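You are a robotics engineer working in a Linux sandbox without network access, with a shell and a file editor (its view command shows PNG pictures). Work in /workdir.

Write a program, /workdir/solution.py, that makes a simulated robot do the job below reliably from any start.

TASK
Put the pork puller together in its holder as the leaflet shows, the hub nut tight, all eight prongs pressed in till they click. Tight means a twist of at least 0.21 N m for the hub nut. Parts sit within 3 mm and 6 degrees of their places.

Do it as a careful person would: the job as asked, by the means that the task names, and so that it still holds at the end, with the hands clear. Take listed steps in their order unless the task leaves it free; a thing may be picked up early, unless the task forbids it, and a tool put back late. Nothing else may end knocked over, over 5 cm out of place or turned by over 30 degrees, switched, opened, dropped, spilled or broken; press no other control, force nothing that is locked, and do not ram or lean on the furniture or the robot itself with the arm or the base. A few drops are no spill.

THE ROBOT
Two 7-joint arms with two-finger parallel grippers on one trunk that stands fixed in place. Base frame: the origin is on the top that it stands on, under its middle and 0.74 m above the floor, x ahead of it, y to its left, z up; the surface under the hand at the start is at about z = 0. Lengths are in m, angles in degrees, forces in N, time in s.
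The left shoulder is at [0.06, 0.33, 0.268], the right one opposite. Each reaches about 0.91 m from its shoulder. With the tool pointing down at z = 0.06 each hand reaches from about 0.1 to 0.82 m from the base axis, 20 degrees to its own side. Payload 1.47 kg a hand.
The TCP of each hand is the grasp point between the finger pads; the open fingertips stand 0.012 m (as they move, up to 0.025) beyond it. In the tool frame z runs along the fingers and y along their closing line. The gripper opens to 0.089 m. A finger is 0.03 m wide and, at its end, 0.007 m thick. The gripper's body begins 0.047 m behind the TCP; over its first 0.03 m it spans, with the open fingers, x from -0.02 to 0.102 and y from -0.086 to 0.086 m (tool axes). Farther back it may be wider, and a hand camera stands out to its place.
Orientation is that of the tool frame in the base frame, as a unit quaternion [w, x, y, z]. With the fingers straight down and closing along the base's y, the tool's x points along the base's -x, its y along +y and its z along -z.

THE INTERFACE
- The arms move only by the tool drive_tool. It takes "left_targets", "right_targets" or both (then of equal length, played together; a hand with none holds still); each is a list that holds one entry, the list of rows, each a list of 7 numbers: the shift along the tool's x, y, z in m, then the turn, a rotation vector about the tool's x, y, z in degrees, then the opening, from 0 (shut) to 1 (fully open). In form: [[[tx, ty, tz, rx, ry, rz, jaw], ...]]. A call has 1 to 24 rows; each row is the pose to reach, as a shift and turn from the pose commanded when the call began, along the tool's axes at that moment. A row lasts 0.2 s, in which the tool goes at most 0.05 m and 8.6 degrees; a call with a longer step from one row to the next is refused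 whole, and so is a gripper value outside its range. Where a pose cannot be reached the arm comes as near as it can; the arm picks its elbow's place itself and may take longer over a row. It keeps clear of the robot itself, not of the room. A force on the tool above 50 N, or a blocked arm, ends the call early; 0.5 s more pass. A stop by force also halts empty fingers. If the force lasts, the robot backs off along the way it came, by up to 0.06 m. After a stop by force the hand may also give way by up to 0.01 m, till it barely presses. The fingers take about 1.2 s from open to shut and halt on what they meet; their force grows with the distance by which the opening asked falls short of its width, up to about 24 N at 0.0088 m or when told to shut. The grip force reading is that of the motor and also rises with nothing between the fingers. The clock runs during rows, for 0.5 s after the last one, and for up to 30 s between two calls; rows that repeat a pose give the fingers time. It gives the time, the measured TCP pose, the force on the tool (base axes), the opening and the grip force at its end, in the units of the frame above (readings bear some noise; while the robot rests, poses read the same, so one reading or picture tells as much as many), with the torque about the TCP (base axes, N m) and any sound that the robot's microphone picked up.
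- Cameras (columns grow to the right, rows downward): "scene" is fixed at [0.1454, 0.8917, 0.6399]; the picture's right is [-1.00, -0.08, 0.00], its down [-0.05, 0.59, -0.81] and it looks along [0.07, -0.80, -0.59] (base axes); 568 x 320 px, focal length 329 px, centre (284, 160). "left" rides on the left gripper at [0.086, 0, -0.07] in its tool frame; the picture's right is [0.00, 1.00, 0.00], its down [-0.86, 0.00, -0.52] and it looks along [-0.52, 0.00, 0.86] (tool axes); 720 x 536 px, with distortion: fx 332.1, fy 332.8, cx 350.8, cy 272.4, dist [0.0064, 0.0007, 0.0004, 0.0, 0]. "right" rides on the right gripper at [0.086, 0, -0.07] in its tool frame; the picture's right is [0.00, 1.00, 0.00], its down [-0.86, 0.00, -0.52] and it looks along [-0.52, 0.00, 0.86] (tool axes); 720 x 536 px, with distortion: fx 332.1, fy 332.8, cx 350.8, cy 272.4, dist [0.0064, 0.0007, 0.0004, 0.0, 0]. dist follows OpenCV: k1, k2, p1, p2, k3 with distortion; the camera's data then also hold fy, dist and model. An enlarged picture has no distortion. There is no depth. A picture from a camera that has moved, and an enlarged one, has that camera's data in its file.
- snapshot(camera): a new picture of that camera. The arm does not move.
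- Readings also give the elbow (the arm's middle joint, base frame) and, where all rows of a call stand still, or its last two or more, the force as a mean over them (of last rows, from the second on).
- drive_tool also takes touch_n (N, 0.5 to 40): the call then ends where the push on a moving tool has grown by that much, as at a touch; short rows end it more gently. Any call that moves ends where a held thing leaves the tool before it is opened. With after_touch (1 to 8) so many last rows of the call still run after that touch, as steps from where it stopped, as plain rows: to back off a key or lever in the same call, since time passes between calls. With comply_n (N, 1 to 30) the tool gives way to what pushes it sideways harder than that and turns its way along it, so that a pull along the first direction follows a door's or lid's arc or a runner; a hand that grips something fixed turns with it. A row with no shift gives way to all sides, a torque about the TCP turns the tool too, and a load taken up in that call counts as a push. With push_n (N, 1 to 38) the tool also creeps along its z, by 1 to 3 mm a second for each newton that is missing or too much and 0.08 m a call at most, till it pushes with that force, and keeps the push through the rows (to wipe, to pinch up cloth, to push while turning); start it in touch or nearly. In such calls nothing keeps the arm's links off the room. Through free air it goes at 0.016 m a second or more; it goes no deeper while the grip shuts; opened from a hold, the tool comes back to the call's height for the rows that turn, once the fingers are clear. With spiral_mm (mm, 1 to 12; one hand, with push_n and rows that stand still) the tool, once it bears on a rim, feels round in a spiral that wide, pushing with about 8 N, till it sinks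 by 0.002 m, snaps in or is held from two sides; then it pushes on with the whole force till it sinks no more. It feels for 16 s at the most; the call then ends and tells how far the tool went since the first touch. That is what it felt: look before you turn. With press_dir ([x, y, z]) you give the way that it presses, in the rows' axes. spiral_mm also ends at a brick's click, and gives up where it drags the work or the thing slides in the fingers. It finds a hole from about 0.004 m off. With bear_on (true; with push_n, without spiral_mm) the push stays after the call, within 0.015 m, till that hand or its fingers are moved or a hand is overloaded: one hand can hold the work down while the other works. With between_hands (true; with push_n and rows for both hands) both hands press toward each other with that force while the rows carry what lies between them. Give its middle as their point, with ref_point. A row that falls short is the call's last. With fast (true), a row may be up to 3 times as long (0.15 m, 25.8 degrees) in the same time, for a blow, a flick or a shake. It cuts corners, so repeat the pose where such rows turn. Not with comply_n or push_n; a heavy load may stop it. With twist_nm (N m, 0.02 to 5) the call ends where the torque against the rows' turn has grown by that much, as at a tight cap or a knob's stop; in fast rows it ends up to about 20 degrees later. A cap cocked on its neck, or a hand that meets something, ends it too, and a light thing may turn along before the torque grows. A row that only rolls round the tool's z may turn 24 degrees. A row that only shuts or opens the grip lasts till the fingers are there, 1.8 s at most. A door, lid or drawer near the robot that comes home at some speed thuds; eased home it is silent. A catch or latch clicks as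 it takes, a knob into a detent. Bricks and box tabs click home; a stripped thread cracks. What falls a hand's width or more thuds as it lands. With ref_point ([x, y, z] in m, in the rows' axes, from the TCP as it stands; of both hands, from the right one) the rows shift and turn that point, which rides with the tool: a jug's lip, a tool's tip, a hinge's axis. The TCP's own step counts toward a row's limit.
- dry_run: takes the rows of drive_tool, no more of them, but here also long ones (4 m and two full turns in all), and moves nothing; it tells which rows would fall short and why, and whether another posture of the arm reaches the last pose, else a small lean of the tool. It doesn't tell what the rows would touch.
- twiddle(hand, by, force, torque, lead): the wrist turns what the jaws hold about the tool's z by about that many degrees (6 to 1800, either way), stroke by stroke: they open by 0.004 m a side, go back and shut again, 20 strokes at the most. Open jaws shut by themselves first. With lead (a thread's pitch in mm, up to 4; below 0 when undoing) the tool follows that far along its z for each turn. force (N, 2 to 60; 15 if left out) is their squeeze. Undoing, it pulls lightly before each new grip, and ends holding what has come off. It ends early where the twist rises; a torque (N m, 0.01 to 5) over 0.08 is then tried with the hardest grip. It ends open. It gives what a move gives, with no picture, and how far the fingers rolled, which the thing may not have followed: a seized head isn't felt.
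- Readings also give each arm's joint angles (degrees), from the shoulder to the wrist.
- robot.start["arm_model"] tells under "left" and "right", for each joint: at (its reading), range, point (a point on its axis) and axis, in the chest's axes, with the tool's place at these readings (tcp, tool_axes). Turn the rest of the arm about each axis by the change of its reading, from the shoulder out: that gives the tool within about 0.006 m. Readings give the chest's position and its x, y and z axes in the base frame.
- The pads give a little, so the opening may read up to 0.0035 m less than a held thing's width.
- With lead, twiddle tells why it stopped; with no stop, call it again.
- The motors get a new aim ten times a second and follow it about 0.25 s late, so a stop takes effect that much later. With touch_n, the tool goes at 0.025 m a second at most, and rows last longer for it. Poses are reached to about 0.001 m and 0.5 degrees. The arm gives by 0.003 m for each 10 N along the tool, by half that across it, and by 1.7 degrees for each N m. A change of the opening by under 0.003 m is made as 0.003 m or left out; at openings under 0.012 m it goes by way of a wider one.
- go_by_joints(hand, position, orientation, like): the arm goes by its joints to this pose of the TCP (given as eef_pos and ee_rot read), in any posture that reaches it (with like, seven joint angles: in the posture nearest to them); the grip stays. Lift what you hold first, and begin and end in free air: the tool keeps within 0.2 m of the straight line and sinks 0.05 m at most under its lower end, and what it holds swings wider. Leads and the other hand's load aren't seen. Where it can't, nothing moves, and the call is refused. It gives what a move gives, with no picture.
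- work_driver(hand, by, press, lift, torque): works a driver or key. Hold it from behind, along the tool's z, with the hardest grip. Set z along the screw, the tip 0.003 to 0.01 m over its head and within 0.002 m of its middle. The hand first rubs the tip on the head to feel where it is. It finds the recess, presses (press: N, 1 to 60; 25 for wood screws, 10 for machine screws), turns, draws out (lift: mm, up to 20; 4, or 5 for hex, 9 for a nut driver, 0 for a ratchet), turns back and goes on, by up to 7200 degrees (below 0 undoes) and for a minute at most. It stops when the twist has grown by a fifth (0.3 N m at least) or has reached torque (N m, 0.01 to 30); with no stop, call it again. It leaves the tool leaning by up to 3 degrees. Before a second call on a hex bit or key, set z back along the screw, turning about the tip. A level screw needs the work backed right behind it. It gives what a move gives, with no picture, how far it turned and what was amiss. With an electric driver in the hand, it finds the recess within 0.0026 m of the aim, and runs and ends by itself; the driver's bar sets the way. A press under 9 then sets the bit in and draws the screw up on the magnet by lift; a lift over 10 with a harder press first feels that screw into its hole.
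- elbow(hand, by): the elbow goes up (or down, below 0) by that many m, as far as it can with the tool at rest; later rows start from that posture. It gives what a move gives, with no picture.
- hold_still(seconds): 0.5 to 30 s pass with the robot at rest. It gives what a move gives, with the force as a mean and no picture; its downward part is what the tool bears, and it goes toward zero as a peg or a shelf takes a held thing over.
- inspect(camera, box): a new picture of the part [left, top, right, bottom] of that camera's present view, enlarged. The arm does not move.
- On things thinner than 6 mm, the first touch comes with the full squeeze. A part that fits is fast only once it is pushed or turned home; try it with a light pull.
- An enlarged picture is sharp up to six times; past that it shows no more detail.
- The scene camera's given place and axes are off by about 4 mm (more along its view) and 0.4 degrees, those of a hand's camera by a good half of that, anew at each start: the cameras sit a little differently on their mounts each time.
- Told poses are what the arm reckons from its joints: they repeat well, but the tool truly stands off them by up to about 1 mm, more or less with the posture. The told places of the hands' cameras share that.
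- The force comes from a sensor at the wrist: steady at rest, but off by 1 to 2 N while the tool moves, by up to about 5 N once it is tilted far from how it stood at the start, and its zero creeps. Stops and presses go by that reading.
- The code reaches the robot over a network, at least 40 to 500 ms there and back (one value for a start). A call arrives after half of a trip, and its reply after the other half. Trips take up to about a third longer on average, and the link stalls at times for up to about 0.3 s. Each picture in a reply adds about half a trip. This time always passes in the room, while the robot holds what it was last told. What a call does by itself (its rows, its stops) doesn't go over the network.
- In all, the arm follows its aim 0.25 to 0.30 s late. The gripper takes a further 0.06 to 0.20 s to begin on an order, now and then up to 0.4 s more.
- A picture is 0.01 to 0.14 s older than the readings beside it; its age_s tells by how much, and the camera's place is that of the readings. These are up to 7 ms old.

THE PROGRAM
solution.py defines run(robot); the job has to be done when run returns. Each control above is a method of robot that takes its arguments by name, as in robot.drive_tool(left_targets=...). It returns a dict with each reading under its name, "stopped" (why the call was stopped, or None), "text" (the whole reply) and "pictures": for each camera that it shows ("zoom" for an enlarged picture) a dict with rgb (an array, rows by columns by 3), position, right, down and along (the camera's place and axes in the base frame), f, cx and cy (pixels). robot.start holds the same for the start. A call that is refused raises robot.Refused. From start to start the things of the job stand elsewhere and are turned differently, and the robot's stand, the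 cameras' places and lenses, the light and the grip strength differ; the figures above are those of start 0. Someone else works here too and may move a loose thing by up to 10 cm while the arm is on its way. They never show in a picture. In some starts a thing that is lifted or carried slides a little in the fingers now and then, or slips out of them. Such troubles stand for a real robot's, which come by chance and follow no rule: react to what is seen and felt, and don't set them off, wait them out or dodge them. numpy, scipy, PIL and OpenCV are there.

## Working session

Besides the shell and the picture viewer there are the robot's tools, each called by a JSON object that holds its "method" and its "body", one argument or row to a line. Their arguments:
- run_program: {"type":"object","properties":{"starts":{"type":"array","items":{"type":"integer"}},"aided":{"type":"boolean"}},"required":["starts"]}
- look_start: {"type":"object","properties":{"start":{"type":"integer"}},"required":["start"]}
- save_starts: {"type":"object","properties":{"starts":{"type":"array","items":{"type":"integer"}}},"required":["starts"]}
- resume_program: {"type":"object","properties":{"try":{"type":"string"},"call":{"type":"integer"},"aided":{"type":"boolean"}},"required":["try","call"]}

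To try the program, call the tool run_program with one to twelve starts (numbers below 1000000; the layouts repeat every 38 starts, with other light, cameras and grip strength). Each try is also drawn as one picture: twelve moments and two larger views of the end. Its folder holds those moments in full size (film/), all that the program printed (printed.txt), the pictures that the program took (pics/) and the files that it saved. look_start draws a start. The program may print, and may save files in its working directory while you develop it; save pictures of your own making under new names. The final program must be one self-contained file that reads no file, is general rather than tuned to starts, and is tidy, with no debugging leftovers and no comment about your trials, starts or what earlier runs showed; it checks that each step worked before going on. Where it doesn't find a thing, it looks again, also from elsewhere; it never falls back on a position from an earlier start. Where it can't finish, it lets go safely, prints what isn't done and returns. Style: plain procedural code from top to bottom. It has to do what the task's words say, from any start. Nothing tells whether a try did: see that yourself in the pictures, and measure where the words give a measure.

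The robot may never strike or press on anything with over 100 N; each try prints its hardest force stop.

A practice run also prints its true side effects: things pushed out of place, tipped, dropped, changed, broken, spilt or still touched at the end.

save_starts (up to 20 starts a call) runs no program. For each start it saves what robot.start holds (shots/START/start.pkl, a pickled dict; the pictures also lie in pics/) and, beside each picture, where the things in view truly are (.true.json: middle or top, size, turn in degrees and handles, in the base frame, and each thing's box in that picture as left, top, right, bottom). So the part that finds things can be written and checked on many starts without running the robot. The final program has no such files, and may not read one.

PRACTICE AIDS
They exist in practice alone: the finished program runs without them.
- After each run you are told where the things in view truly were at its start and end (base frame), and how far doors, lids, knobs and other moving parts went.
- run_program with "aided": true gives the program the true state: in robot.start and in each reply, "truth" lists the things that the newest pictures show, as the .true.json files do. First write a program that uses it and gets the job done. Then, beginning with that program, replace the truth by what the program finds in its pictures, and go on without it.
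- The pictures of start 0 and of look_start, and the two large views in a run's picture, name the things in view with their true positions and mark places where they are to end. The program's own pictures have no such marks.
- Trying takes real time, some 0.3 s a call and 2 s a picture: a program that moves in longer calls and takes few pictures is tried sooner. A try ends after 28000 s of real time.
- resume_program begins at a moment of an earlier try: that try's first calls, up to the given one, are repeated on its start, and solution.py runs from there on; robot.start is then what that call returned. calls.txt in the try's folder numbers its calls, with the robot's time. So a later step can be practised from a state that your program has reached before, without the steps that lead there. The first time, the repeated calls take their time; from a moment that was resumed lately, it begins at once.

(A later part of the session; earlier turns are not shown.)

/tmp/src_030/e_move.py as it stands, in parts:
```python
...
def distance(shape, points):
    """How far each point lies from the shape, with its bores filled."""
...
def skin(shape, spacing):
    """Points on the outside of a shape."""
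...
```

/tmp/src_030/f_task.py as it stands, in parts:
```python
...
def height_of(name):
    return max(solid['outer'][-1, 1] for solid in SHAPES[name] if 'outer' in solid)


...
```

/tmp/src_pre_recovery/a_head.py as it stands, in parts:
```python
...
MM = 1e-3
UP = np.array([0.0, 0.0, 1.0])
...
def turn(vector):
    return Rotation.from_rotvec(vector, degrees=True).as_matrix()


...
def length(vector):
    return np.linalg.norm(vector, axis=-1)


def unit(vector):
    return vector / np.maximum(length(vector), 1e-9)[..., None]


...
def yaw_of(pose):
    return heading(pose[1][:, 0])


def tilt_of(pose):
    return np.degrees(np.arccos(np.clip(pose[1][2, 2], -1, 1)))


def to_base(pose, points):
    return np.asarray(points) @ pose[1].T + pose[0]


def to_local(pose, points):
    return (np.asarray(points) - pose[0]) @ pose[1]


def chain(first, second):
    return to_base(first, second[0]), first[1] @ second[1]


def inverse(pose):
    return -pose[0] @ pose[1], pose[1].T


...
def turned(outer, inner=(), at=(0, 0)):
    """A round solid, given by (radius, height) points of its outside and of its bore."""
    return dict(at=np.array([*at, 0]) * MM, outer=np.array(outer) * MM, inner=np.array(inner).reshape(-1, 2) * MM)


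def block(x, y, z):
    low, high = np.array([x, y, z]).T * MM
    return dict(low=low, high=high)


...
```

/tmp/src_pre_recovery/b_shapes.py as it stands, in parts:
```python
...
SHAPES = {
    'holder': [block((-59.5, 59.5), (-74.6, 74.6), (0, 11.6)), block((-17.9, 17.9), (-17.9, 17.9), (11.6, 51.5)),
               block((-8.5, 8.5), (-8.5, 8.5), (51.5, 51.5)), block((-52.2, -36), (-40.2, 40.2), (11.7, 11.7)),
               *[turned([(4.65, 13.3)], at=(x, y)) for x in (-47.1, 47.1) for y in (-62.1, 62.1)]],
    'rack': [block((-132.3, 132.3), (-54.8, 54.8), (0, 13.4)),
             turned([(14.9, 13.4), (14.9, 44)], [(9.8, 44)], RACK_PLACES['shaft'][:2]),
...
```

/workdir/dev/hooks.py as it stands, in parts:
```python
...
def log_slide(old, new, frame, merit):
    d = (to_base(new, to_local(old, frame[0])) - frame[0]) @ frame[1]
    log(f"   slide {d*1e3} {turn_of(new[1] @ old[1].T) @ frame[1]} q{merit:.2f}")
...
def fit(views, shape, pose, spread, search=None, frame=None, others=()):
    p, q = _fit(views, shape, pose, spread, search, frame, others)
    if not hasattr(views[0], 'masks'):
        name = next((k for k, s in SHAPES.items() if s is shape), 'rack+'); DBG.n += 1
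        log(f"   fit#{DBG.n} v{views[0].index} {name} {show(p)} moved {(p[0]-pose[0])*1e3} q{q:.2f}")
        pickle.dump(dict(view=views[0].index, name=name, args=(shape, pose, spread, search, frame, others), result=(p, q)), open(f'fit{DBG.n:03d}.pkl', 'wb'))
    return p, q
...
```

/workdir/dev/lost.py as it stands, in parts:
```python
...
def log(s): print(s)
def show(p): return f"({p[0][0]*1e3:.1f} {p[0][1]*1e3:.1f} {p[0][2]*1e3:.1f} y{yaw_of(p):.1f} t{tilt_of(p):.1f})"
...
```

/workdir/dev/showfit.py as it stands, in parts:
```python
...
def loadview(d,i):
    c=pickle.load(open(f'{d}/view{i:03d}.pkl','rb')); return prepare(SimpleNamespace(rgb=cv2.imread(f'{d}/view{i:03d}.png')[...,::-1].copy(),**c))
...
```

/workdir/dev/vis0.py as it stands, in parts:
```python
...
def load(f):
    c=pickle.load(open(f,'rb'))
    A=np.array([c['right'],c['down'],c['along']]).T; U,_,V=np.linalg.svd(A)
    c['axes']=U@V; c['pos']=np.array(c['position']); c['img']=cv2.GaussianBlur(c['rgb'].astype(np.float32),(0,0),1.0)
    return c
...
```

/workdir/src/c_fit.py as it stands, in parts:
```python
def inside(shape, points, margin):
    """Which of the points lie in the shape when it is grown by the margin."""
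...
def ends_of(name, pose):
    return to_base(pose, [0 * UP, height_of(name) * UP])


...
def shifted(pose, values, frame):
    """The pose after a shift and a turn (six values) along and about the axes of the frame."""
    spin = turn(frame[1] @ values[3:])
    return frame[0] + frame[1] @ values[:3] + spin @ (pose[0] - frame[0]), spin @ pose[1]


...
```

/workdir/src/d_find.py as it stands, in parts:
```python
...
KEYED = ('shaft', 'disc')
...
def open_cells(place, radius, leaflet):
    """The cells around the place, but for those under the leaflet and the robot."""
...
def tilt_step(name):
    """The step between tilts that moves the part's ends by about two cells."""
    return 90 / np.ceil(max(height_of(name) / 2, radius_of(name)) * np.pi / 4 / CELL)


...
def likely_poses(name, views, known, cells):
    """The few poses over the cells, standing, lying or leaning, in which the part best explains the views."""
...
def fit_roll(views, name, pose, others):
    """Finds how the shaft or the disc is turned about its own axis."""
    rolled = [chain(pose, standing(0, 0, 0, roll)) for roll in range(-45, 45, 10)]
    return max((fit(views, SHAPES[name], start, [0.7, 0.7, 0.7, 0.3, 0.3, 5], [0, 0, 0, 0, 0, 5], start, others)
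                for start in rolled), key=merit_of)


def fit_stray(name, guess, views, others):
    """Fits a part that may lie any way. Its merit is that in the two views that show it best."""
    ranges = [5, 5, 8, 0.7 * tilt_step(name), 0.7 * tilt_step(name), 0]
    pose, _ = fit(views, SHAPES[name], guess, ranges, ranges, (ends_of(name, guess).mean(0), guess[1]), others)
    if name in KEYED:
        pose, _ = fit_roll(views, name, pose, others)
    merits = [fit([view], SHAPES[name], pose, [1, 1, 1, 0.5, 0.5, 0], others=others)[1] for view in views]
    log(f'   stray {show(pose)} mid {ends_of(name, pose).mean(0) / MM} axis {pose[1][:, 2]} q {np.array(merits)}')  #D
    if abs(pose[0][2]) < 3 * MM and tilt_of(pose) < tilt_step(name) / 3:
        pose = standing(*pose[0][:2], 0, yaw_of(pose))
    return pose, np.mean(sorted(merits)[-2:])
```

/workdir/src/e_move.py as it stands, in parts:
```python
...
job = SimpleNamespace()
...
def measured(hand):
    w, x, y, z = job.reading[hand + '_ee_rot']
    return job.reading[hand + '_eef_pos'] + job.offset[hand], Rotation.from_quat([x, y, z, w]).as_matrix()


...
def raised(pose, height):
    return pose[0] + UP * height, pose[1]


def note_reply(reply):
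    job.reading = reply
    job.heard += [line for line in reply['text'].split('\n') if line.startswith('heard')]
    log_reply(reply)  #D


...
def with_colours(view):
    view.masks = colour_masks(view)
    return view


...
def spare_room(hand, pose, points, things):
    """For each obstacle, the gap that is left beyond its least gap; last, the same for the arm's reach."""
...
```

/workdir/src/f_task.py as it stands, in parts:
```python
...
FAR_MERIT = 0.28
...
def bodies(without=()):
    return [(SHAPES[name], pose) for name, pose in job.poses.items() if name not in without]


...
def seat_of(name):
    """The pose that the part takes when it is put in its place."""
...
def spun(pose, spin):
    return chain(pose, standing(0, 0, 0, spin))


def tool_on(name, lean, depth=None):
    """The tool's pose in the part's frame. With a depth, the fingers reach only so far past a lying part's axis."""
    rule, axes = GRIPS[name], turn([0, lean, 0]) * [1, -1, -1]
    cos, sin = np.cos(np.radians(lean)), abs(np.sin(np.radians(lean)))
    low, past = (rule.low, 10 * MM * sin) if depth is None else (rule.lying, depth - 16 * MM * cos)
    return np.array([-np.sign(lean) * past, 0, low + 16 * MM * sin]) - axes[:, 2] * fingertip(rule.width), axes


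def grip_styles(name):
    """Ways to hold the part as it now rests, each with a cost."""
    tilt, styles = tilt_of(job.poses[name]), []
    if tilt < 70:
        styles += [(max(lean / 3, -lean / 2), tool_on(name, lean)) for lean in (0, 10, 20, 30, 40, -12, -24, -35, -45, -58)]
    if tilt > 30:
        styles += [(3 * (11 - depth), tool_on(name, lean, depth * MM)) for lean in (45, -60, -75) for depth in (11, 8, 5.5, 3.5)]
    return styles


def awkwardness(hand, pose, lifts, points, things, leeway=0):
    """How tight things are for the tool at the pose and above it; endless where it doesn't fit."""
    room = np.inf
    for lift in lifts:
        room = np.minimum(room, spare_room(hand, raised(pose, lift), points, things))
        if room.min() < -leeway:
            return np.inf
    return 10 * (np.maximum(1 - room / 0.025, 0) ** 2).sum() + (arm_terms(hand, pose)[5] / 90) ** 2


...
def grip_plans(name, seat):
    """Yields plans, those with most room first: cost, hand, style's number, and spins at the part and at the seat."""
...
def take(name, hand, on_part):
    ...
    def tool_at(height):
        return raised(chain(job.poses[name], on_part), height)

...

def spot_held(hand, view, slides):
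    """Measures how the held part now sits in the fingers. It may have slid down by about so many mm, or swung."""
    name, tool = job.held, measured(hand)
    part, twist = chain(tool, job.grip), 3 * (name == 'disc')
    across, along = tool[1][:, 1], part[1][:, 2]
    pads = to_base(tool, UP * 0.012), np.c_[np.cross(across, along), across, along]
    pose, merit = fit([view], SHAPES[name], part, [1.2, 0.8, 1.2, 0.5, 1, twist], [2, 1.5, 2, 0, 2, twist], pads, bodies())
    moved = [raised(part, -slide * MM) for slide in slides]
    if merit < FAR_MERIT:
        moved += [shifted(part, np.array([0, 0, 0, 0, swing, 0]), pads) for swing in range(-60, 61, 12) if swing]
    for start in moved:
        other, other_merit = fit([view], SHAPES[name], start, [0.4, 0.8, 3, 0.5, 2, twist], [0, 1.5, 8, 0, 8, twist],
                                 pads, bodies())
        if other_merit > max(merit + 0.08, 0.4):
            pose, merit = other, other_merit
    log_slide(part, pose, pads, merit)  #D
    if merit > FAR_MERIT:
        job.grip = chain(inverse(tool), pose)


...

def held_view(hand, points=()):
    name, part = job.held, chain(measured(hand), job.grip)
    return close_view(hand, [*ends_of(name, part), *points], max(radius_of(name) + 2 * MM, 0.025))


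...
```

View /workdir/dev/m0.png

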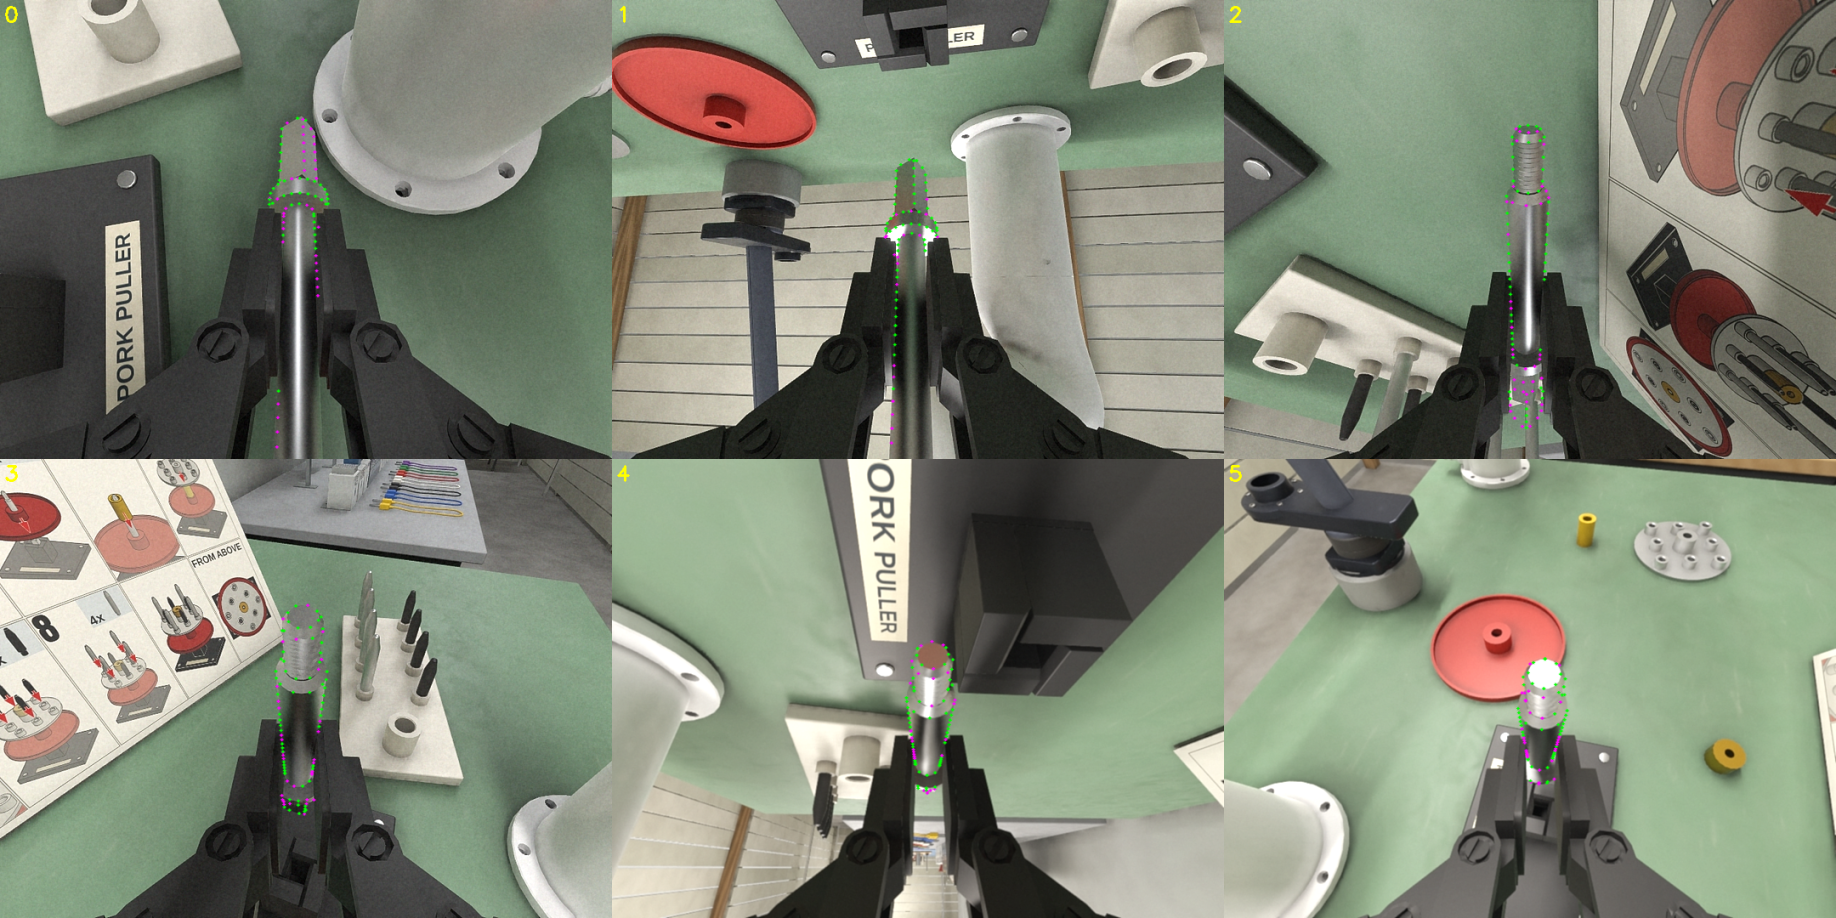

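```bash
cd /workdir; python3 - <<'E'
p='src/d_find.py'; s=open(p).read()
a=s.index('def fit_stray(')
s=s[:a]+'''def flat_on_table(name, pose, others):
    """The pose standing or lying on the bare table that is close to the given one, or None if there is none."""
    tilt = 0 if tilt_of(pose) < 45 else 94.2 if name == 'shaft' else 90
    axes = turn(unit(np.cross(UP, pose[1][:, 2])) * (tilt - tilt_of(pose))) @ pose[1]
    points = skin(SHAPES[name], 4 * MM) @ axes.T
    position = np.r_[(ends_of(name, pose).mean(0) - axes[:, 2] * height_of(name) / 2)[:2], -points[:, 2].min() * (tilt > 0)]
    if length(ends_of(name, (position, axes)) - ends_of(name, pose)).max() > 8 * MM or abs(tilt - tilt_of(pose)) > 12:
        return None
    if any(inside(shape, to_local(place, points + position), -2 * MM).any() for shape, place in others):
        return None
    return position, axes


def fit_stray(name, guess, views, others):
    """Fits a part that may lie any way. Its merit is that in the two views that show it best."""
    shape, ranges = SHAPES[name], [5, 5, 8, 0.7 * tilt_step(name), 0.7 * tilt_step(name), 0]
    pose, merit = fit(views, shape, guess, ranges, ranges, (ends_of(name, guess).mean(0), guess[1]), others)
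    flat = flat_on_table(name, pose, others)
    if flat:
        ranges = [6, 6, 0, 0, 0, 4 * (tilt_of(flat) > 45)]
        flat, flat_merit = fit(views, shape, flat, ranges, ranges, (ends_of(name, flat).mean(0), np.eye(3)), others)
        pose = flat if flat_merit > 0.75 * merit else pose
    if name in KEYED:
        pose, _ = fit_roll(views, name, pose, others)
    merits = [fit([view], shape, pose, [1, 1, 1, 0.5, 0.5, 0], others=others)[1] for view in views]
    log(f'   stray {show(pose)} mid {ends_of(name, pose).mean(0) / MM} axis {pose[1][:, 2]} q {np.array(merits)} {"flat" if flat else ""}')  #D
    return pose, np.mean(sorted(merits)[-2:])
'''
s=s.replace("[0.7, 0.7, 0.7, 0.3, 0.3, 5], [0, 0, 0, 0, 0, 5], start, others)","[0.5, 0.5, 0, 0, 0, 5], [0, 0, 0, 0, 0, 5], start, others)")
open(p,'w').write(s)

p='src/e_move.py'; s=open(p).read()
s=s.replace('''def note_reply(reply):''','''def backed(tool, way):
    """The tool moved up by so much within the plane between its fingers."""
    across = tool[1][:, 1]
    return tool[0] + way * unit(UP - across * across[2]), tool[1]


def note_reply(reply):''')
open(p,'w').write(s)

p='src/f_task.py'; s=open(p).read()
s=s.replace('''        styles += [(3 * (11 - depth), tool_on(name, lean, depth * MM)) for lean in (45, -60, -75) for depth in (11, 8, 5.5, 3.5)]''',
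'''        styles += [(3 * (11 - depth) + 4 * (lean > 0), tool_on(name, lean, depth * MM))
                   for lean in (-84, -72, 45, 60) for depth in (11, 8.5, 6, 3.5)]''')
s=s.replace("room = np.minimum(room, spare_room(hand, raised(pose, lift), points, things))","room = np.minimum(room, spare_room(hand, backed(pose, lift), points, things))")
s=s.replace("        return raised(chain(job.poses[name], on_part), height)","        return backed(chain(job.poses[name], on_part), height)")
a=s.index('def spot_held('); b=s.index('def held_view(')
s=s[:a]+'''def pad_frame(tool, part):
    """A frame in the middle of where the pads bear on the part, with z along the part and y across the fingers."""
    axis = to_local(tool, np.linspace(*ends_of(job.held, part), 80))
    outside = distance([block((-16, 16), (-9, 9), (-5, 25))], axis)
    across, along = tool[1][:, 1], part[1][:, 2]
    return to_base(tool, axis[outside <= outside.min()].mean(0)), np.c_[np.cross(across, along), across, along]


def spot_held(hand, view, slides):
    """Measures how the held part now sits in the fingers. It may have slid down by about so many mm, or swung."""
    name, tool = job.held, measured(hand)
    part, twist = chain(tool, job.grip), 3 * (name == 'disc')
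    pads, lay = pad_frame(tool, part), tilt_of(job.origin) > 30
    pose, merit = fit([view], SHAPES[name], part, [1.2, 0.8, 1.2, 0.5, 1, twist], [2, 1.5, 2, 0, 2, twist], pads, bodies())
    tries = [(raised(part, -slide * MM), [0.4, 0.8, 3, 0.5, 2, twist], [0, 1.5, 8, 0, 8, twist]) for slide in slides]
    if lay or merit < FAR_MERIT:
        tries += [(shifted(part, np.array([0, 0, 0, 0, swing, 0]), pads), [1.5, 0.8, 3, 0.5, 3, twist], [0, 1.5, 5, 0, 3, twist])
                  for swing in range(-48, 49, 6)]
    others = [fit([view], SHAPES[name], start, spread, search, (pads[0], pad_frame(tool, start)[1]), bodies())
              for start, spread, search in tries]
    if max(map(merit_of, others)) > max(merit + 0.08, 0.4):
        pose, merit = max(others, key=merit_of)
    log_slide(part, pose, pads, merit)  #D
    if merit > FAR_MERIT:
        job.grip = chain(inverse(tool), pose)


def spot_square(hand, view):
    """Measures how the square end of the held shaft is turned."""
    part = chain(measured(hand), job.grip)
    seen, merit = fit_roll([view], 'shaft', part, bodies())
    if merit > fit([view], SHAPES['shaft'], part, [0.5, 0.5, 0, 0, 0, 0], None, part, bodies())[1] + 0.02:
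        roll = yaw_of(chain(inverse(part), seen))
        job.grip, job.origin = spun(job.grip, roll), spun(job.origin, roll)
        log(f'   roll {roll:.1f}')  #D


'''+s[b:]
open(p,'w').write(s)
E
cat >> dev/lost.py <<'E'
def search(run,n,quiet=False):
    d=glob.glob(f'/workdir/runs/{run}*')[0]; S=pickle.load(open(f'{d}/search{n:02d}.pkl','rb'))
    vars(job).update(pickle.load(open(sorted(glob.glob(f'{d}/state*.pkl'))[0],'rb'))[1]); job.poses=S['poses']; job.mishaps=[]
    V=[with_colours(loadview(d,i)) for i in S['views']]; name=S['name']
    T=[(np.array(t['centre'])/MM,t['tilt'],t['yaw']) for t in S['truth'] if t['name']==dict(shaft='drive shaft', guard='splash guard', sleeve='spacer sleeve', disc='prong disc', nut='hub nut').get(name,name[:-2])]
    print('##',run,n,name,T)
    return name,V,S
E
cat > /tmp/t3.py <<'E'
exec(open('/workdir/dev/lost.py').read())
for run,n in (('031_start43',1),('031_start40',3)):
    name,V,S=search(run,n); t=time.time()
    P=likely_poses(name,V,job.poses,open_cells(S['place'],0.16,job.poses['leaflet'])); print(time.time()-t)
    pose,q=max((fit_stray(name,p,V,bodies()) for p in P),key=merit_of); print(time.time()-t)
    job.poses[name]=pose
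    for k,pl in zip(range(5),grip_plans(name,seat_of(name))): print(pl)
E
python3 /tmp/t3.py | grep -v lead
```

```text
## 031_start43 1 shaft [(array([ 177., -230.,   11.]), 94, 155.0)]
37.12951993942261
   stray (167.1 -306.7 16.1 y5.0 t94.2) mid [ 182.1  -230.38   10.43] axis [ 0.19  0.98 -0.07] q [0.36 0.46 0.36] flat
   stray (158.3 -304.6 16.2 y154.4 t94.2) mid [ 176.46 -228.97   10.46] axis [ 0.23  0.97 -0.07] q [0.42 0.5  0.6 ] flat
   stray (160.1 -305.7 7.1 y-14.0 t90.5) mid [ 180.32 -230.34    6.43] axis [ 0.26  0.97 -0.01] q [0.31 0.33 0.37] 
   stray (159.6 -300.6 2.7 y-37.1 t78.4) mid [ 185.53 -228.7    18.38] axis [0.33 0.92 0.2 ] q [0.2  0.28 0.32] 
   stray (175.5 -305.5 36.0 y135.4 t102.2) mid [ 185.67 -229.92   19.49] axis [ 0.13  0.97 -0.21] q [0.3  0.43 0.25] 
   stray (158.3 -304.6 16.2 y154.2 t94.2) mid [ 176.45 -228.99   10.45] axis [ 0.23  0.97 -0.07] q [0.42 0.5  0.6 ] flat
   stray (155.2 -302.6 12.9 y163.8 t88.7) mid [ 182.34 -229.55   14.61] axis [0.35 0.94 0.02] q [0.32 0.17 0.31] 
   stray (160.1 -298.8 -0.6 y-135.6 t73.0) mid [ 187.   -229.19   22.14] axis [0.35 0.89 0.29] q [0.2  0.34 0.19] 
54.92330265045166
(np.float64(33.91260182426101), 'right', 6, 199, 109)
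(np.float64(34.01137810779403), 'right', 6, 199, 289)
(np.float64(38.41774928453427), 'right', 7, 199, 109)
(np.float64(38.51694237462881), 'right', 7, 199, 289)
(np.float64(41.34267172034217), 'right', 10, 19, 19)
## 031_start40 3 shaft [(array([ 391., -404.,   11.]), 94, 152.0)]
33.70013904571533
   stray (351.4 -469.7 15.7 y144.8 t90.3) mid [ 392.35 -403.37   15.27] axis [ 0.53  0.85 -0.01] q [0.41 0.17 0.41] 
   stray (354.9 -472.9 27.9 y113.6 t101.1) mid [ 393.59 -406.85   12.84] axis [ 0.5   0.85 -0.19] q [0.24 0.34 0.34] 
   stray (351.7 -467.5 6.6 y171.9 t81.8) mid [ 393.77 -402.84   17.75] axis [0.54 0.83 0.14] q [0.4  0.16 0.24] 
   stray (362.3 -469.8 49.0 y130.9 t107.6) mid [ 395.71 -403.32   25.44] axis [ 0.43  0.85 -0.3 ] q [0.37 0.2  0.27] 
   stray (359.3 -480.4 -0.1 y-143.1 t83.4) mid [ 394.41 -411.35    8.87] axis [0.45 0.89 0.12] q [0.2  0.23 0.35] 
   stray (354.2 -471.7 16.4 y142.9 t94.2) mid [ 394.17 -405.04   10.7 ] axis [ 0.51  0.86 -0.07] q [0.31 0.23 0.37] flat
   stray (350.5 -471.6 16.0 y132.4 t94.2) mid [ 390.27 -404.72   10.3 ] axis [ 0.51  0.86 -0.07] q [0.45 0.42 0.49] flat
   stray (366.1 -467.2 58.8 y57.6 t113.7) mid [ 398.57 -403.58   27.5 ] axis [ 0.42  0.82 -0.4 ] q [0.22 0.19 0.3 ] 
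51.165440797805786
(np.float64(35.05309198958271), 'right', 2, 194, 284)
(np.float64(39.8611593144548), 'right', 3, 194, 284)
(np.float64(41.705748492817456), 'right', 7, 194, 284)
(np.float64(41.93665106502249), 'right', 7, 194, 104)
(np.float64(51.837686908393415), 'right', 2, 194, 104)
```

```bash
cd /workdir; ls; wc -l src/*.py dev/hooks.py; cat dev/build.sh
```

```text
dev
pics
runs
shots
solution.py
src
start0
   87 src/a_head.py
   47 src/b_shapes.py
  269 src/c_fit.py
  257 src/d_find.py
  310 src/e_move.py
  732 src/f_task.py
   97 dev/hooks.py
 1799 total
cd /workdir
if [ "$1" = final ]; then cat src/*.py | grep -v '#D$' > solution.py; else cat src/*.py dev/hooks.py > solution.py; fi
python3 -c "import ast;ast.parse(open('solution.py').read())"
```

```bash
cd /workdir; cat src/a_head.py src/b_shapes.py
```

```text
"""Assembles the pork puller in its holder: shaft, guard, sleeve, disc, nut, short and long prongs.

The hand cameras find the parts by colour and measure them by fitting the outlines of their shapes.
A pose is a pair (position, axes); shapes are written in mm, everything else is in m and degrees.
"""
from types import SimpleNamespace

import cv2
import numpy as np
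from scipy.optimize import least_squares
from scipy.spatial.transform import Rotation

MM = 1e-3
UP = np.array([0.0, 0.0, 1.0])


# ---------------------------------------------------------------- geometry

def turn(vector):
    return Rotation.from_rotvec(vector, degrees=True).as_matrix()


def turn_of(axes):
    return Rotation.from_matrix(axes).as_rotvec(degrees=True)


def wrap(angle, period=360):
    return (angle + period / 2) % period - period / 2


def heading(vector):
    return np.degrees(np.arctan2(vector[1], vector[0]))


def length(vector):
    return np.linalg.norm(vector, axis=-1)


def unit(vector):
    return vector / np.maximum(length(vector), 1e-9)[..., None]


def standing(x, y, z=0.0, yaw=0.0):
    return np.array([x, y, z], float), turn(UP * yaw)


def yaw_of(pose):
    return heading(pose[1][:, 0])


def tilt_of(pose):
    return np.degrees(np.arccos(np.clip(pose[1][2, 2], -1, 1)))


def to_base(pose, points):
    return np.asarray(points) @ pose[1].T + pose[0]


def to_local(pose, points):
    return (np.asarray(points) - pose[0]) @ pose[1]


def chain(first, second):
    return to_base(first, second[0]), first[1] @ second[1]


def inverse(pose):
    return -pose[0] @ pose[1], pose[1].T


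# ---------------------------------------------------------------- shapes

def turned(outer, inner=(), at=(0, 0)):
    """A round solid, given by (radius, height) points of its outside and of its bore."""
    return dict(at=np.array([*at, 0]) * MM, outer=np.array(outer) * MM, inner=np.array(inner).reshape(-1, 2) * MM)


def block(x, y, z):
    low, high = np.array([x, y, z]).T * MM
    return dict(low=low, high=high)


def set_at(shape, place):
    """The shape moved by so many mm."""
    return [{key: value + np.array(place) * MM if key in ('at', 'low', 'high') else value for key, value in solid.items()}
            for solid in shape]


def prong_shape(height):
    return [turned([(3.9, 0), (4.5, 0.6), (4.5, 10), (6, 10), (6, height - 14), (2.9, height - 0.9), (0, height)])]


def around(radius, angle):
    return radius * np.cos(np.radians(angle)), radius * np.sin(np.radians(angle))


SOCKETS = {'short': [around(39, 45 + 90 * k) for k in range(4)], 'long': [around(56, 90 * k) for k in range(4)]}
RACK_PLACES = {'shaft': (-102.5, 0, 14)}
RACK_PLACES.update({f'{kind} prong {k + 1}': (48.1 * k - 37.4, y, 15)
                    for kind, y in (('short', -30.1), ('long', 30.1)) for k in range(4)})
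PRONGS = [name for name in RACK_PLACES if 'prong' in name]
SHAPES = {
    'holder': [block((-59.5, 59.5), (-74.6, 74.6), (0, 11.6)), block((-17.9, 17.9), (-17.9, 17.9), (11.6, 51.5)),
               block((-8.5, 8.5), (-8.5, 8.5), (51.5, 51.5)), block((-52.2, -36), (-40.2, 40.2), (11.7, 11.7)),
               *[turned([(4.65, 13.3)], at=(x, y)) for x in (-47.1, 47.1) for y in (-62.1, 62.1)]],
    'rack': [block((-132.3, 132.3), (-54.8, 54.8), (0, 13.4)),
             turned([(14.9, 13.4), (14.9, 44)], [(9.8, 44)], RACK_PLACES['shaft'][:2]),
             *[turned([(9.4, 13.4), (9.4, 24.6)], at=RACK_PLACES[name][:2]) for name in PRONGS]],
    'leaflet': [block((-210, 210), (0, 0), (0, 320))],
    'shaft': [block((-6, 6), (-6, 6), (1.5, 44.5)),
              turned([(6, 44.5), (6, 50), (12, 50), (12, 58), (6, 58), (6, 137.8), (4, 140.5), (4, 154), (3, 156)])],
    'guard': [turned([(16, 3.3), (16, 22)], [(6.4, 22)]),
              turned([(78, 0), (78, 9.3)], [(6.4, 0), (6.4, 3.3), (75, 3.3), (75, 9.3)])],
    'sleeve': [turned([(12, 0), (12, 36)], [(7.4, 0), (6.4, 1), (6.4, 35), (7.4, 36)])],
    'disc': [turned([(68, 0), (68, 5), (14, 5), (14, 24)], [(6.4, 0), (6.4, 24)]),
             *[turned([(9, 5), (9, 16)], [(5, 14.5), (5.8, 16)], at) for ring in SOCKETS.values() for at in ring]],
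    'nut': [turned([(14, 0), (14, 18)], [(4.3, 0), (4.3, 18)])],
    **{name: prong_shape(56 if 'short' in name else 78) for name in PRONGS},
}
LEAFLET_LEAN = turn([-33, 0, 0])
BASES = {'left': np.array([0.06, 0.33, 0]), 'right': np.array([0.06, -0.33, 0])}


def fingertip(opening):
    """How far the fingertips stand beyond the TCP at this opening."""
    return 0.025 - 0.013 * ((opening - 0.015) / 0.074) ** 2


def finger_shape(opening):
    gap, tip = opening / 2 / MM, fingertip(opening) / MM
    layers = ((16, 7.5, tip - 46, tip), (9, 15, tip - 46, tip - 9), (16, 34, tip - 72, tip - 43))
    return [block((-half, half), sorted((side * gap, side * (gap + thick))), (back, front))
            for side in (-1, 1) for half, thick, back, front in layers]
```

```bash
cd /workdir; cat src/c_fit.py
```

```text
def inside(shape, points, margin):
    """Which of the points lie in the shape when it is grown by the margin."""
    found = np.zeros(points.shape[:-1], bool)
    for solid in shape:
        if 'low' in solid:
            found |= ((points > solid['low'] - margin) & (points < solid['high'] + margin)).all(-1)
            continue
        outer, inner = solid['outer'], solid['inner']
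        r, z = np.hypot(points[..., 0] - solid['at'][0], points[..., 1] - solid['at'][1]), points[..., 2] - solid['at'][2]
        near = (z > outer[0, 1] - margin) & (z < outer[-1, 1] + margin) & (r < outer[:, 0].max() + margin)
        r, height = r[near], z[near]
        hit = r < np.interp(height, outer[:, 1], outer[:, 0]) + margin
        if len(inner):
            hit &= r > np.interp(height, inner[:, 1], inner[:, 0]) - margin
        found[near] |= hit
    return found


def distance(shape, points):
    """How far each point lies from the shape, with its bores filled."""
    gaps = []
    for solid in shape:
        if 'low' in solid:
            gaps.append(length(np.maximum(np.maximum(solid['low'] - points, points - solid['high']), 0)))
            continue
        local, outer = points - solid['at'], solid['outer']
        r, z = length(local[:, :2]), local[:, 2]
        gaps += [np.hypot(np.maximum(r - max(r0, r1), 0), z - np.clip(z, z0, z1))
                 for (r0, z0), (r1, z1) in zip(outer, outer[1:]) if z1 > z0]
    return np.min(gaps, axis=0)


def skin(shape, spacing):
    """Points on the outside of a shape."""
    points = []
    for solid in shape:
        if 'low' in solid:
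            ticks = [np.linspace(low, high, int((high - low) / spacing) + 2)
                     for low, high in zip(solid['low'], solid['high'])]
            grid = np.stack(np.meshgrid(*ticks), -1).reshape(-1, 3)
            points.append(grid[((grid == solid['low']) | (grid == solid['high'])).any(1)])
            continue
        profile = np.vstack([solid['outer'][0] * [0, 1], solid['outer']])
        rings = [ring for first, second in zip(profile, profile[1:])
                 for ring in np.linspace(first, second, int(length(second - first) / spacing) + 2)[1:]]
        points += [ring_points(solid['at'] + UP * z, r, spacing)[:, :3] for r, z in rings]
    return np.vstack(points)


def height_of(name):
    return max(solid['outer'][-1, 1] for solid in SHAPES[name] if 'outer' in solid)


def radius_of(name):
    return max(solid['outer'][:, 0].max() for solid in SHAPES[name] if 'outer' in solid)


def ends_of(name, pose):
    return to_base(pose, [0 * UP, height_of(name) * UP])


def line_points(start, end, spacing):
    """Points along a line, each followed by the line's direction."""
    step = np.subtract(end, start)
    count = int(round(length(step) / spacing))
    along = (np.arange(count)[:, None] + 0.5) / max(count, 1)
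    return np.hstack([start + along * step, np.tile(step / max(length(step), 1e-9), (count, 1))])


def ring_points(middle, radius, spacing):
    angle = np.linspace(0, 2 * np.pi, max(8, int(2 * np.pi * radius / spacing)), endpoint=False)
    cos, sin, zero = np.cos(angle), np.sin(angle), 0 * angle
    return np.hstack([middle + radius * np.c_[cos, sin, zero], np.c_[-sin, cos, zero]])


def shape_edges(shape, eye, spacing):
    """Creases and silhouettes of a shape seen from the eye, in the shape's frame."""
    edges = []
    for solid in shape:
        if 'low' in solid:
            corners = np.array([solid['low'], solid['high']])
            for axis in range(3):
                for i, j in ((0, 0), (0, 1), (1, 0), (1, 1)):
                    ends = corners.copy()
                    ends[:, axis - 1], ends[:, axis - 2] = corners[i, axis - 1], corners[j, axis - 2]
                    edges.append(line_points(*ends, 2 * spacing))
            continue
        at, outer = solid['at'], solid['outer']
        edges += [ring_points(at + UP * z, r, spacing) for r, z in np.vstack([outer, solid['inner']]) if r > 0]
        sight = eye - at
            if z1 - z0 > spacing:
                cosine = (r0 + (r1 - r0) * (sight[2] - z0) / (z1 - z0)) / length(sight[:2])
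                for side in (-1, 1) if abs(cosine) < 1 else ():
                    out = turn(UP * (heading(sight) + side * np.degrees(np.arccos(cosine))))[:, 0]
                    edges.append(line_points(at + out * r0 + UP * z0, at + out * r1 + UP * z1, spacing))
    return np.vstack(edges)


def unhidden(points, eye, bodies):
    """Which of the points can be seen from the eye past the bodies, pairs of shape and pose."""
    ways = (eye - points) / length(eye - points)[:, None]
    steps = np.r_[0.3, 0.6, 1, 1.5, np.arange(2, 30, 1.5), np.arange(30, 330, 5)] * MM
    rays = points[:, None] + steps[:, None] * ways[:, None]
    clear = np.ones(len(points), bool)
    for shape, pose in bodies:
        clear[clear] = ~inside(shape, to_local(pose, rays[clear]), -0.1 * MM).any(1)
    return clear


# ---------------------------------------------------------------- measuring in pictures

def project(view, points):
    local = to_local(view.pose, points)
    flat = local[..., :2] / np.maximum(local[..., 2:], 1e-3)
    flat = flat * (1 + view.bulge * (flat ** 2).sum(-1, keepdims=True))
    return flat * view.focal + view.centre


def in_picture(view, pixels):
    return ((pixels > 3) & (pixels < np.array(view.rgb.shape[1::-1]) - 4)).all(-1)


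def sample(image, pixels):
    pixels = np.asarray(pixels, np.float32)
    return cv2.remap(image, pixels[..., 0], pixels[..., 1], cv2.INTER_LINEAR, borderMode=cv2.BORDER_REPLICATE)


def prepare(view):
    """Adds a smoothed picture, its noise and a field of edge directions that ignores contrast."""
    view.smooth = cv2.GaussianBlur(np.sqrt(view.rgb.astype(np.float32) + 8), (0, 0), 1.0)
    gx, gy = (cv2.Sobel(view.smooth, cv2.CV_32F, *order, scale=0.125) for order in ((1, 0), (0, 1)))
    xx, yy, xy = (gx * gx).sum(2), (gy * gy).sum(2), (gx * gy).sum(2)
    view.noise = max(float(np.sqrt(np.median(xx + yy))), 0.012)
    view.field = np.dstack([xx - yy, 2 * xy]) / (xx + yy + (3 * view.noise) ** 2)[..., None]
    return view


def visible_edges(view, shape, pose, others=()):
    """Points on the edges of a placed shape that the view shows, and the edges' normals in the picture."""
    eye = view.pose[0]
    spacing = max(1.0 * MM, 7 * length(pose[0] - eye) / view.focal[0])
    edges = shape_edges(shape, to_local(pose, eye), min(spacing, 4 * MM))
    points, ways = to_base(pose, edges[:, :3]), edges[:, 3:] @ pose[1].T
    keep = in_picture(view, project(view, points))
    keep[keep] = unhidden(points[keep], eye, [(shape, pose), *view.screens, *others])
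    points, ways = points[keep], ways[keep]
    along = project(view, points + ways * 1e-4) - project(view, points)
    return points, along[:, ::-1] * [1, -1] / (length(along)[:, None] + 1e-12)


def edge_offsets(view, pixels, normals, reach):
    """For each pixel, how far along its normal the best edge lies, and how clear that edge is (0 to 1)."""
    steps = np.arange(-reach - 1, reach + 1.01, 0.5)
    across = pixels[:, None] + steps[:, None] * normals[:, None]
    along = (normals[:, ::-1] * [1, -1])[:, None]
    profile = sum(sample(view.smooth, across + side * along) for side in (-2, 0, 2)) / 3
    slope = length(profile[:, 2:] - profile[:, :-2]) / view.noise
    steps = steps[1:-1]
    peak = (slope[:, 1:-1] >= slope[:, :-2]) & (slope[:, 1:-1] >= slope[:, 2:])
    merit = peak * slope[:, 1:-1] / (slope[:, 1:-1] + 3) * (1 - 0.5 * (steps[1:-1] / reach) ** 2)
    best, rows = merit.argmax(1) + 1, np.arange(len(pixels))
    before, top, after = slope[rows, best - 1], slope[rows, best], slope[rows, best + 1]
    offsets = steps[best] + np.clip(0.25 * (before - after) / np.minimum(before - 2 * top + after, -1e-6), -0.5, 0.5)
    return offsets, peak[rows, best - 1] * top ** 2 / (top ** 2 + 6)


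def doubled(normals):
    return np.c_[normals[:, 0] ** 2 - normals[:, 1] ** 2, 2 * normals[:, 0] * normals[:, 1]].astype(np.float32)


def edges_met(view, pixels, normals):
    """For each pixel, how surely an edge passes through it across its normal (0 to 1)."""
    offsets, clear = edge_offsets(view, pixels, normals, 2)
    field = sample(view.field, (pixels + offsets[:, None] * normals)[None])[0]
    return clear * (abs(offsets) < 1.2) * ((field * doubled(normals)).sum(1) > 0.8 * length(field))


def pixel_slopes(pixels_at, values, spread):
    """The pixels at the values, and how they move with each value per unit of its spread."""
    pixels = pixels_at(values)
    nudges = np.diag(spread * 1e-3)
    slopes = [[(moved - here) * 1e3 for moved, here in zip(pixels_at(values + nudge), pixels)] for nudge in nudges]
    return pixels, [np.stack(of_view, -1) for of_view in zip(*slopes)]


def settle(views, normals, pixels_at, values, spread, reaches=(5, 3, 2, 2)):
    """Moves the values, kept near zero by their spread, till the model's pixels lie on edges.

    Returns them with the share of the model's edge points that are met.
    """
    for reach in reaches:
        pixels, slopes = pixel_slopes(pixels_at, values, spread)
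        offsets, clear = np.hstack([edge_offsets(*found, reach) for found in zip(views, pixels, normals)])
        rates = np.einsum('nik,ni->nk', np.vstack(slopes), np.vstack(normals))
        prior, step = values / np.maximum(spread, 1e-12), np.zeros(len(values))
        for _ in range(6):
            weights = 0.2 * clear / (1 + ((offsets - rates @ step) / (0.3 * reach)) ** 2)
            weighted = rates.T * weights
            step = np.linalg.solve(weighted @ rates + np.eye(len(values)), weighted @ offsets - prior)
        values = values + step * spread
    met = np.hstack([edges_met(*found) for found in zip(views, pixels_at(values), normals)])
    return values, float(met.sum() / (len(met) + 10))


def grid_starts(views, normals, pixels_at, search):
    """The few best values on a grid that spans the search range, and the grid's pitch in pixels."""
    pixels, slopes = pixel_slopes(pixels_at, 0 * search, search)
    spans = np.percentile(abs(np.einsum('nik,ni->nk', np.vstack(slopes), np.vstack(normals))), 85, axis=0)
    pitch = 2.0
    while np.prod(2 * (spans // pitch) + 1) > 12000:
        pitch *= 1.15
    ticks = [np.linspace(-1, 1, 2 * int(n) + 1) if n else [0] for n in spans // pitch]
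    grid = np.stack(np.meshgrid(*ticks), -1).reshape(-1, len(search)).astype(np.float32)
    support = 0
    for view, here, slope, normal in zip(views, pixels, slopes, normals):
        few = slice(None, None, len(here) // 300 + 1)
        moved = (grid @ slope[few].reshape(-1, len(search)).T.astype(np.float32)).reshape(len(grid), -1, 2)
        field = sample(cv2.GaussianBlur(view.field, (0, 0), 0.5 * pitch), moved + here[few].astype(np.float32))
        support = support + field.reshape(len(grid), -1) @ doubled(normal[few]).ravel()
    starts = []
    for _ in range(3):
        starts.append(grid[support.argmax()])
        support[(abs(grid - starts[-1]) * spans < 2.5 * pitch).all(1)] = -np.inf
    return [start * search for start in starts], pitch


def shifted(pose, values, frame):
    """The pose after a shift and a turn (six values) along and about the axes of the frame."""
    spin = turn(frame[1] @ values[3:])
    return frame[0] + frame[1] @ values[:3] + spin @ (pose[0] - frame[0]), spin @ pose[1]


def merit_of(result):
    return result[1]


def fit(views, shape, pose, spread, search=None, frame=None, others=()):
    """Fits a shape to the views from a rough pose; returns the pose and the share of its edges that are met.

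    Spread (how far each value is free) and search (how far it is scanned) are three shifts in mm and three
    turns in degrees, in the frame, which is upright at the pose unless given.
    """
    units = np.array([MM, MM, MM, 1, 1, 1])
    frame = frame or (pose[0], np.eye(3))

    def model(start):
        placed = shifted(pose, start, frame)
        found = [(view, *visible_edges(view, shape, placed, others)) for view in views]
        found = [(view, to_local(placed, points), normals) for view, points, normals in found if len(points) > 15]

        def pixels_at(values):
            moved = shifted(pose, values, frame)
            return [project(view, to_base(moved, points)) for view, points, _ in found]
        return [view for view, _, _ in found], [normals for _, _, normals in found], pixels_at

    starts, pitch = [np.zeros(6)], 4
    if search is not None and (seen := model(starts[0]))[0]:
        found, pitch = grid_starts(*seen, np.array(search) * units)
        starts += found
    best = np.zeros(6), 0.0
    for start in starts:
        seen = model(start)
        if seen[0]:
            result = settle(*seen, start, np.array(spread) * units, (np.ceil(pitch) + 2, 4, 3, 2, 2))
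            best = max(best, result, key=merit_of)
    return shifted(pose, best[0], frame), best[1]
```

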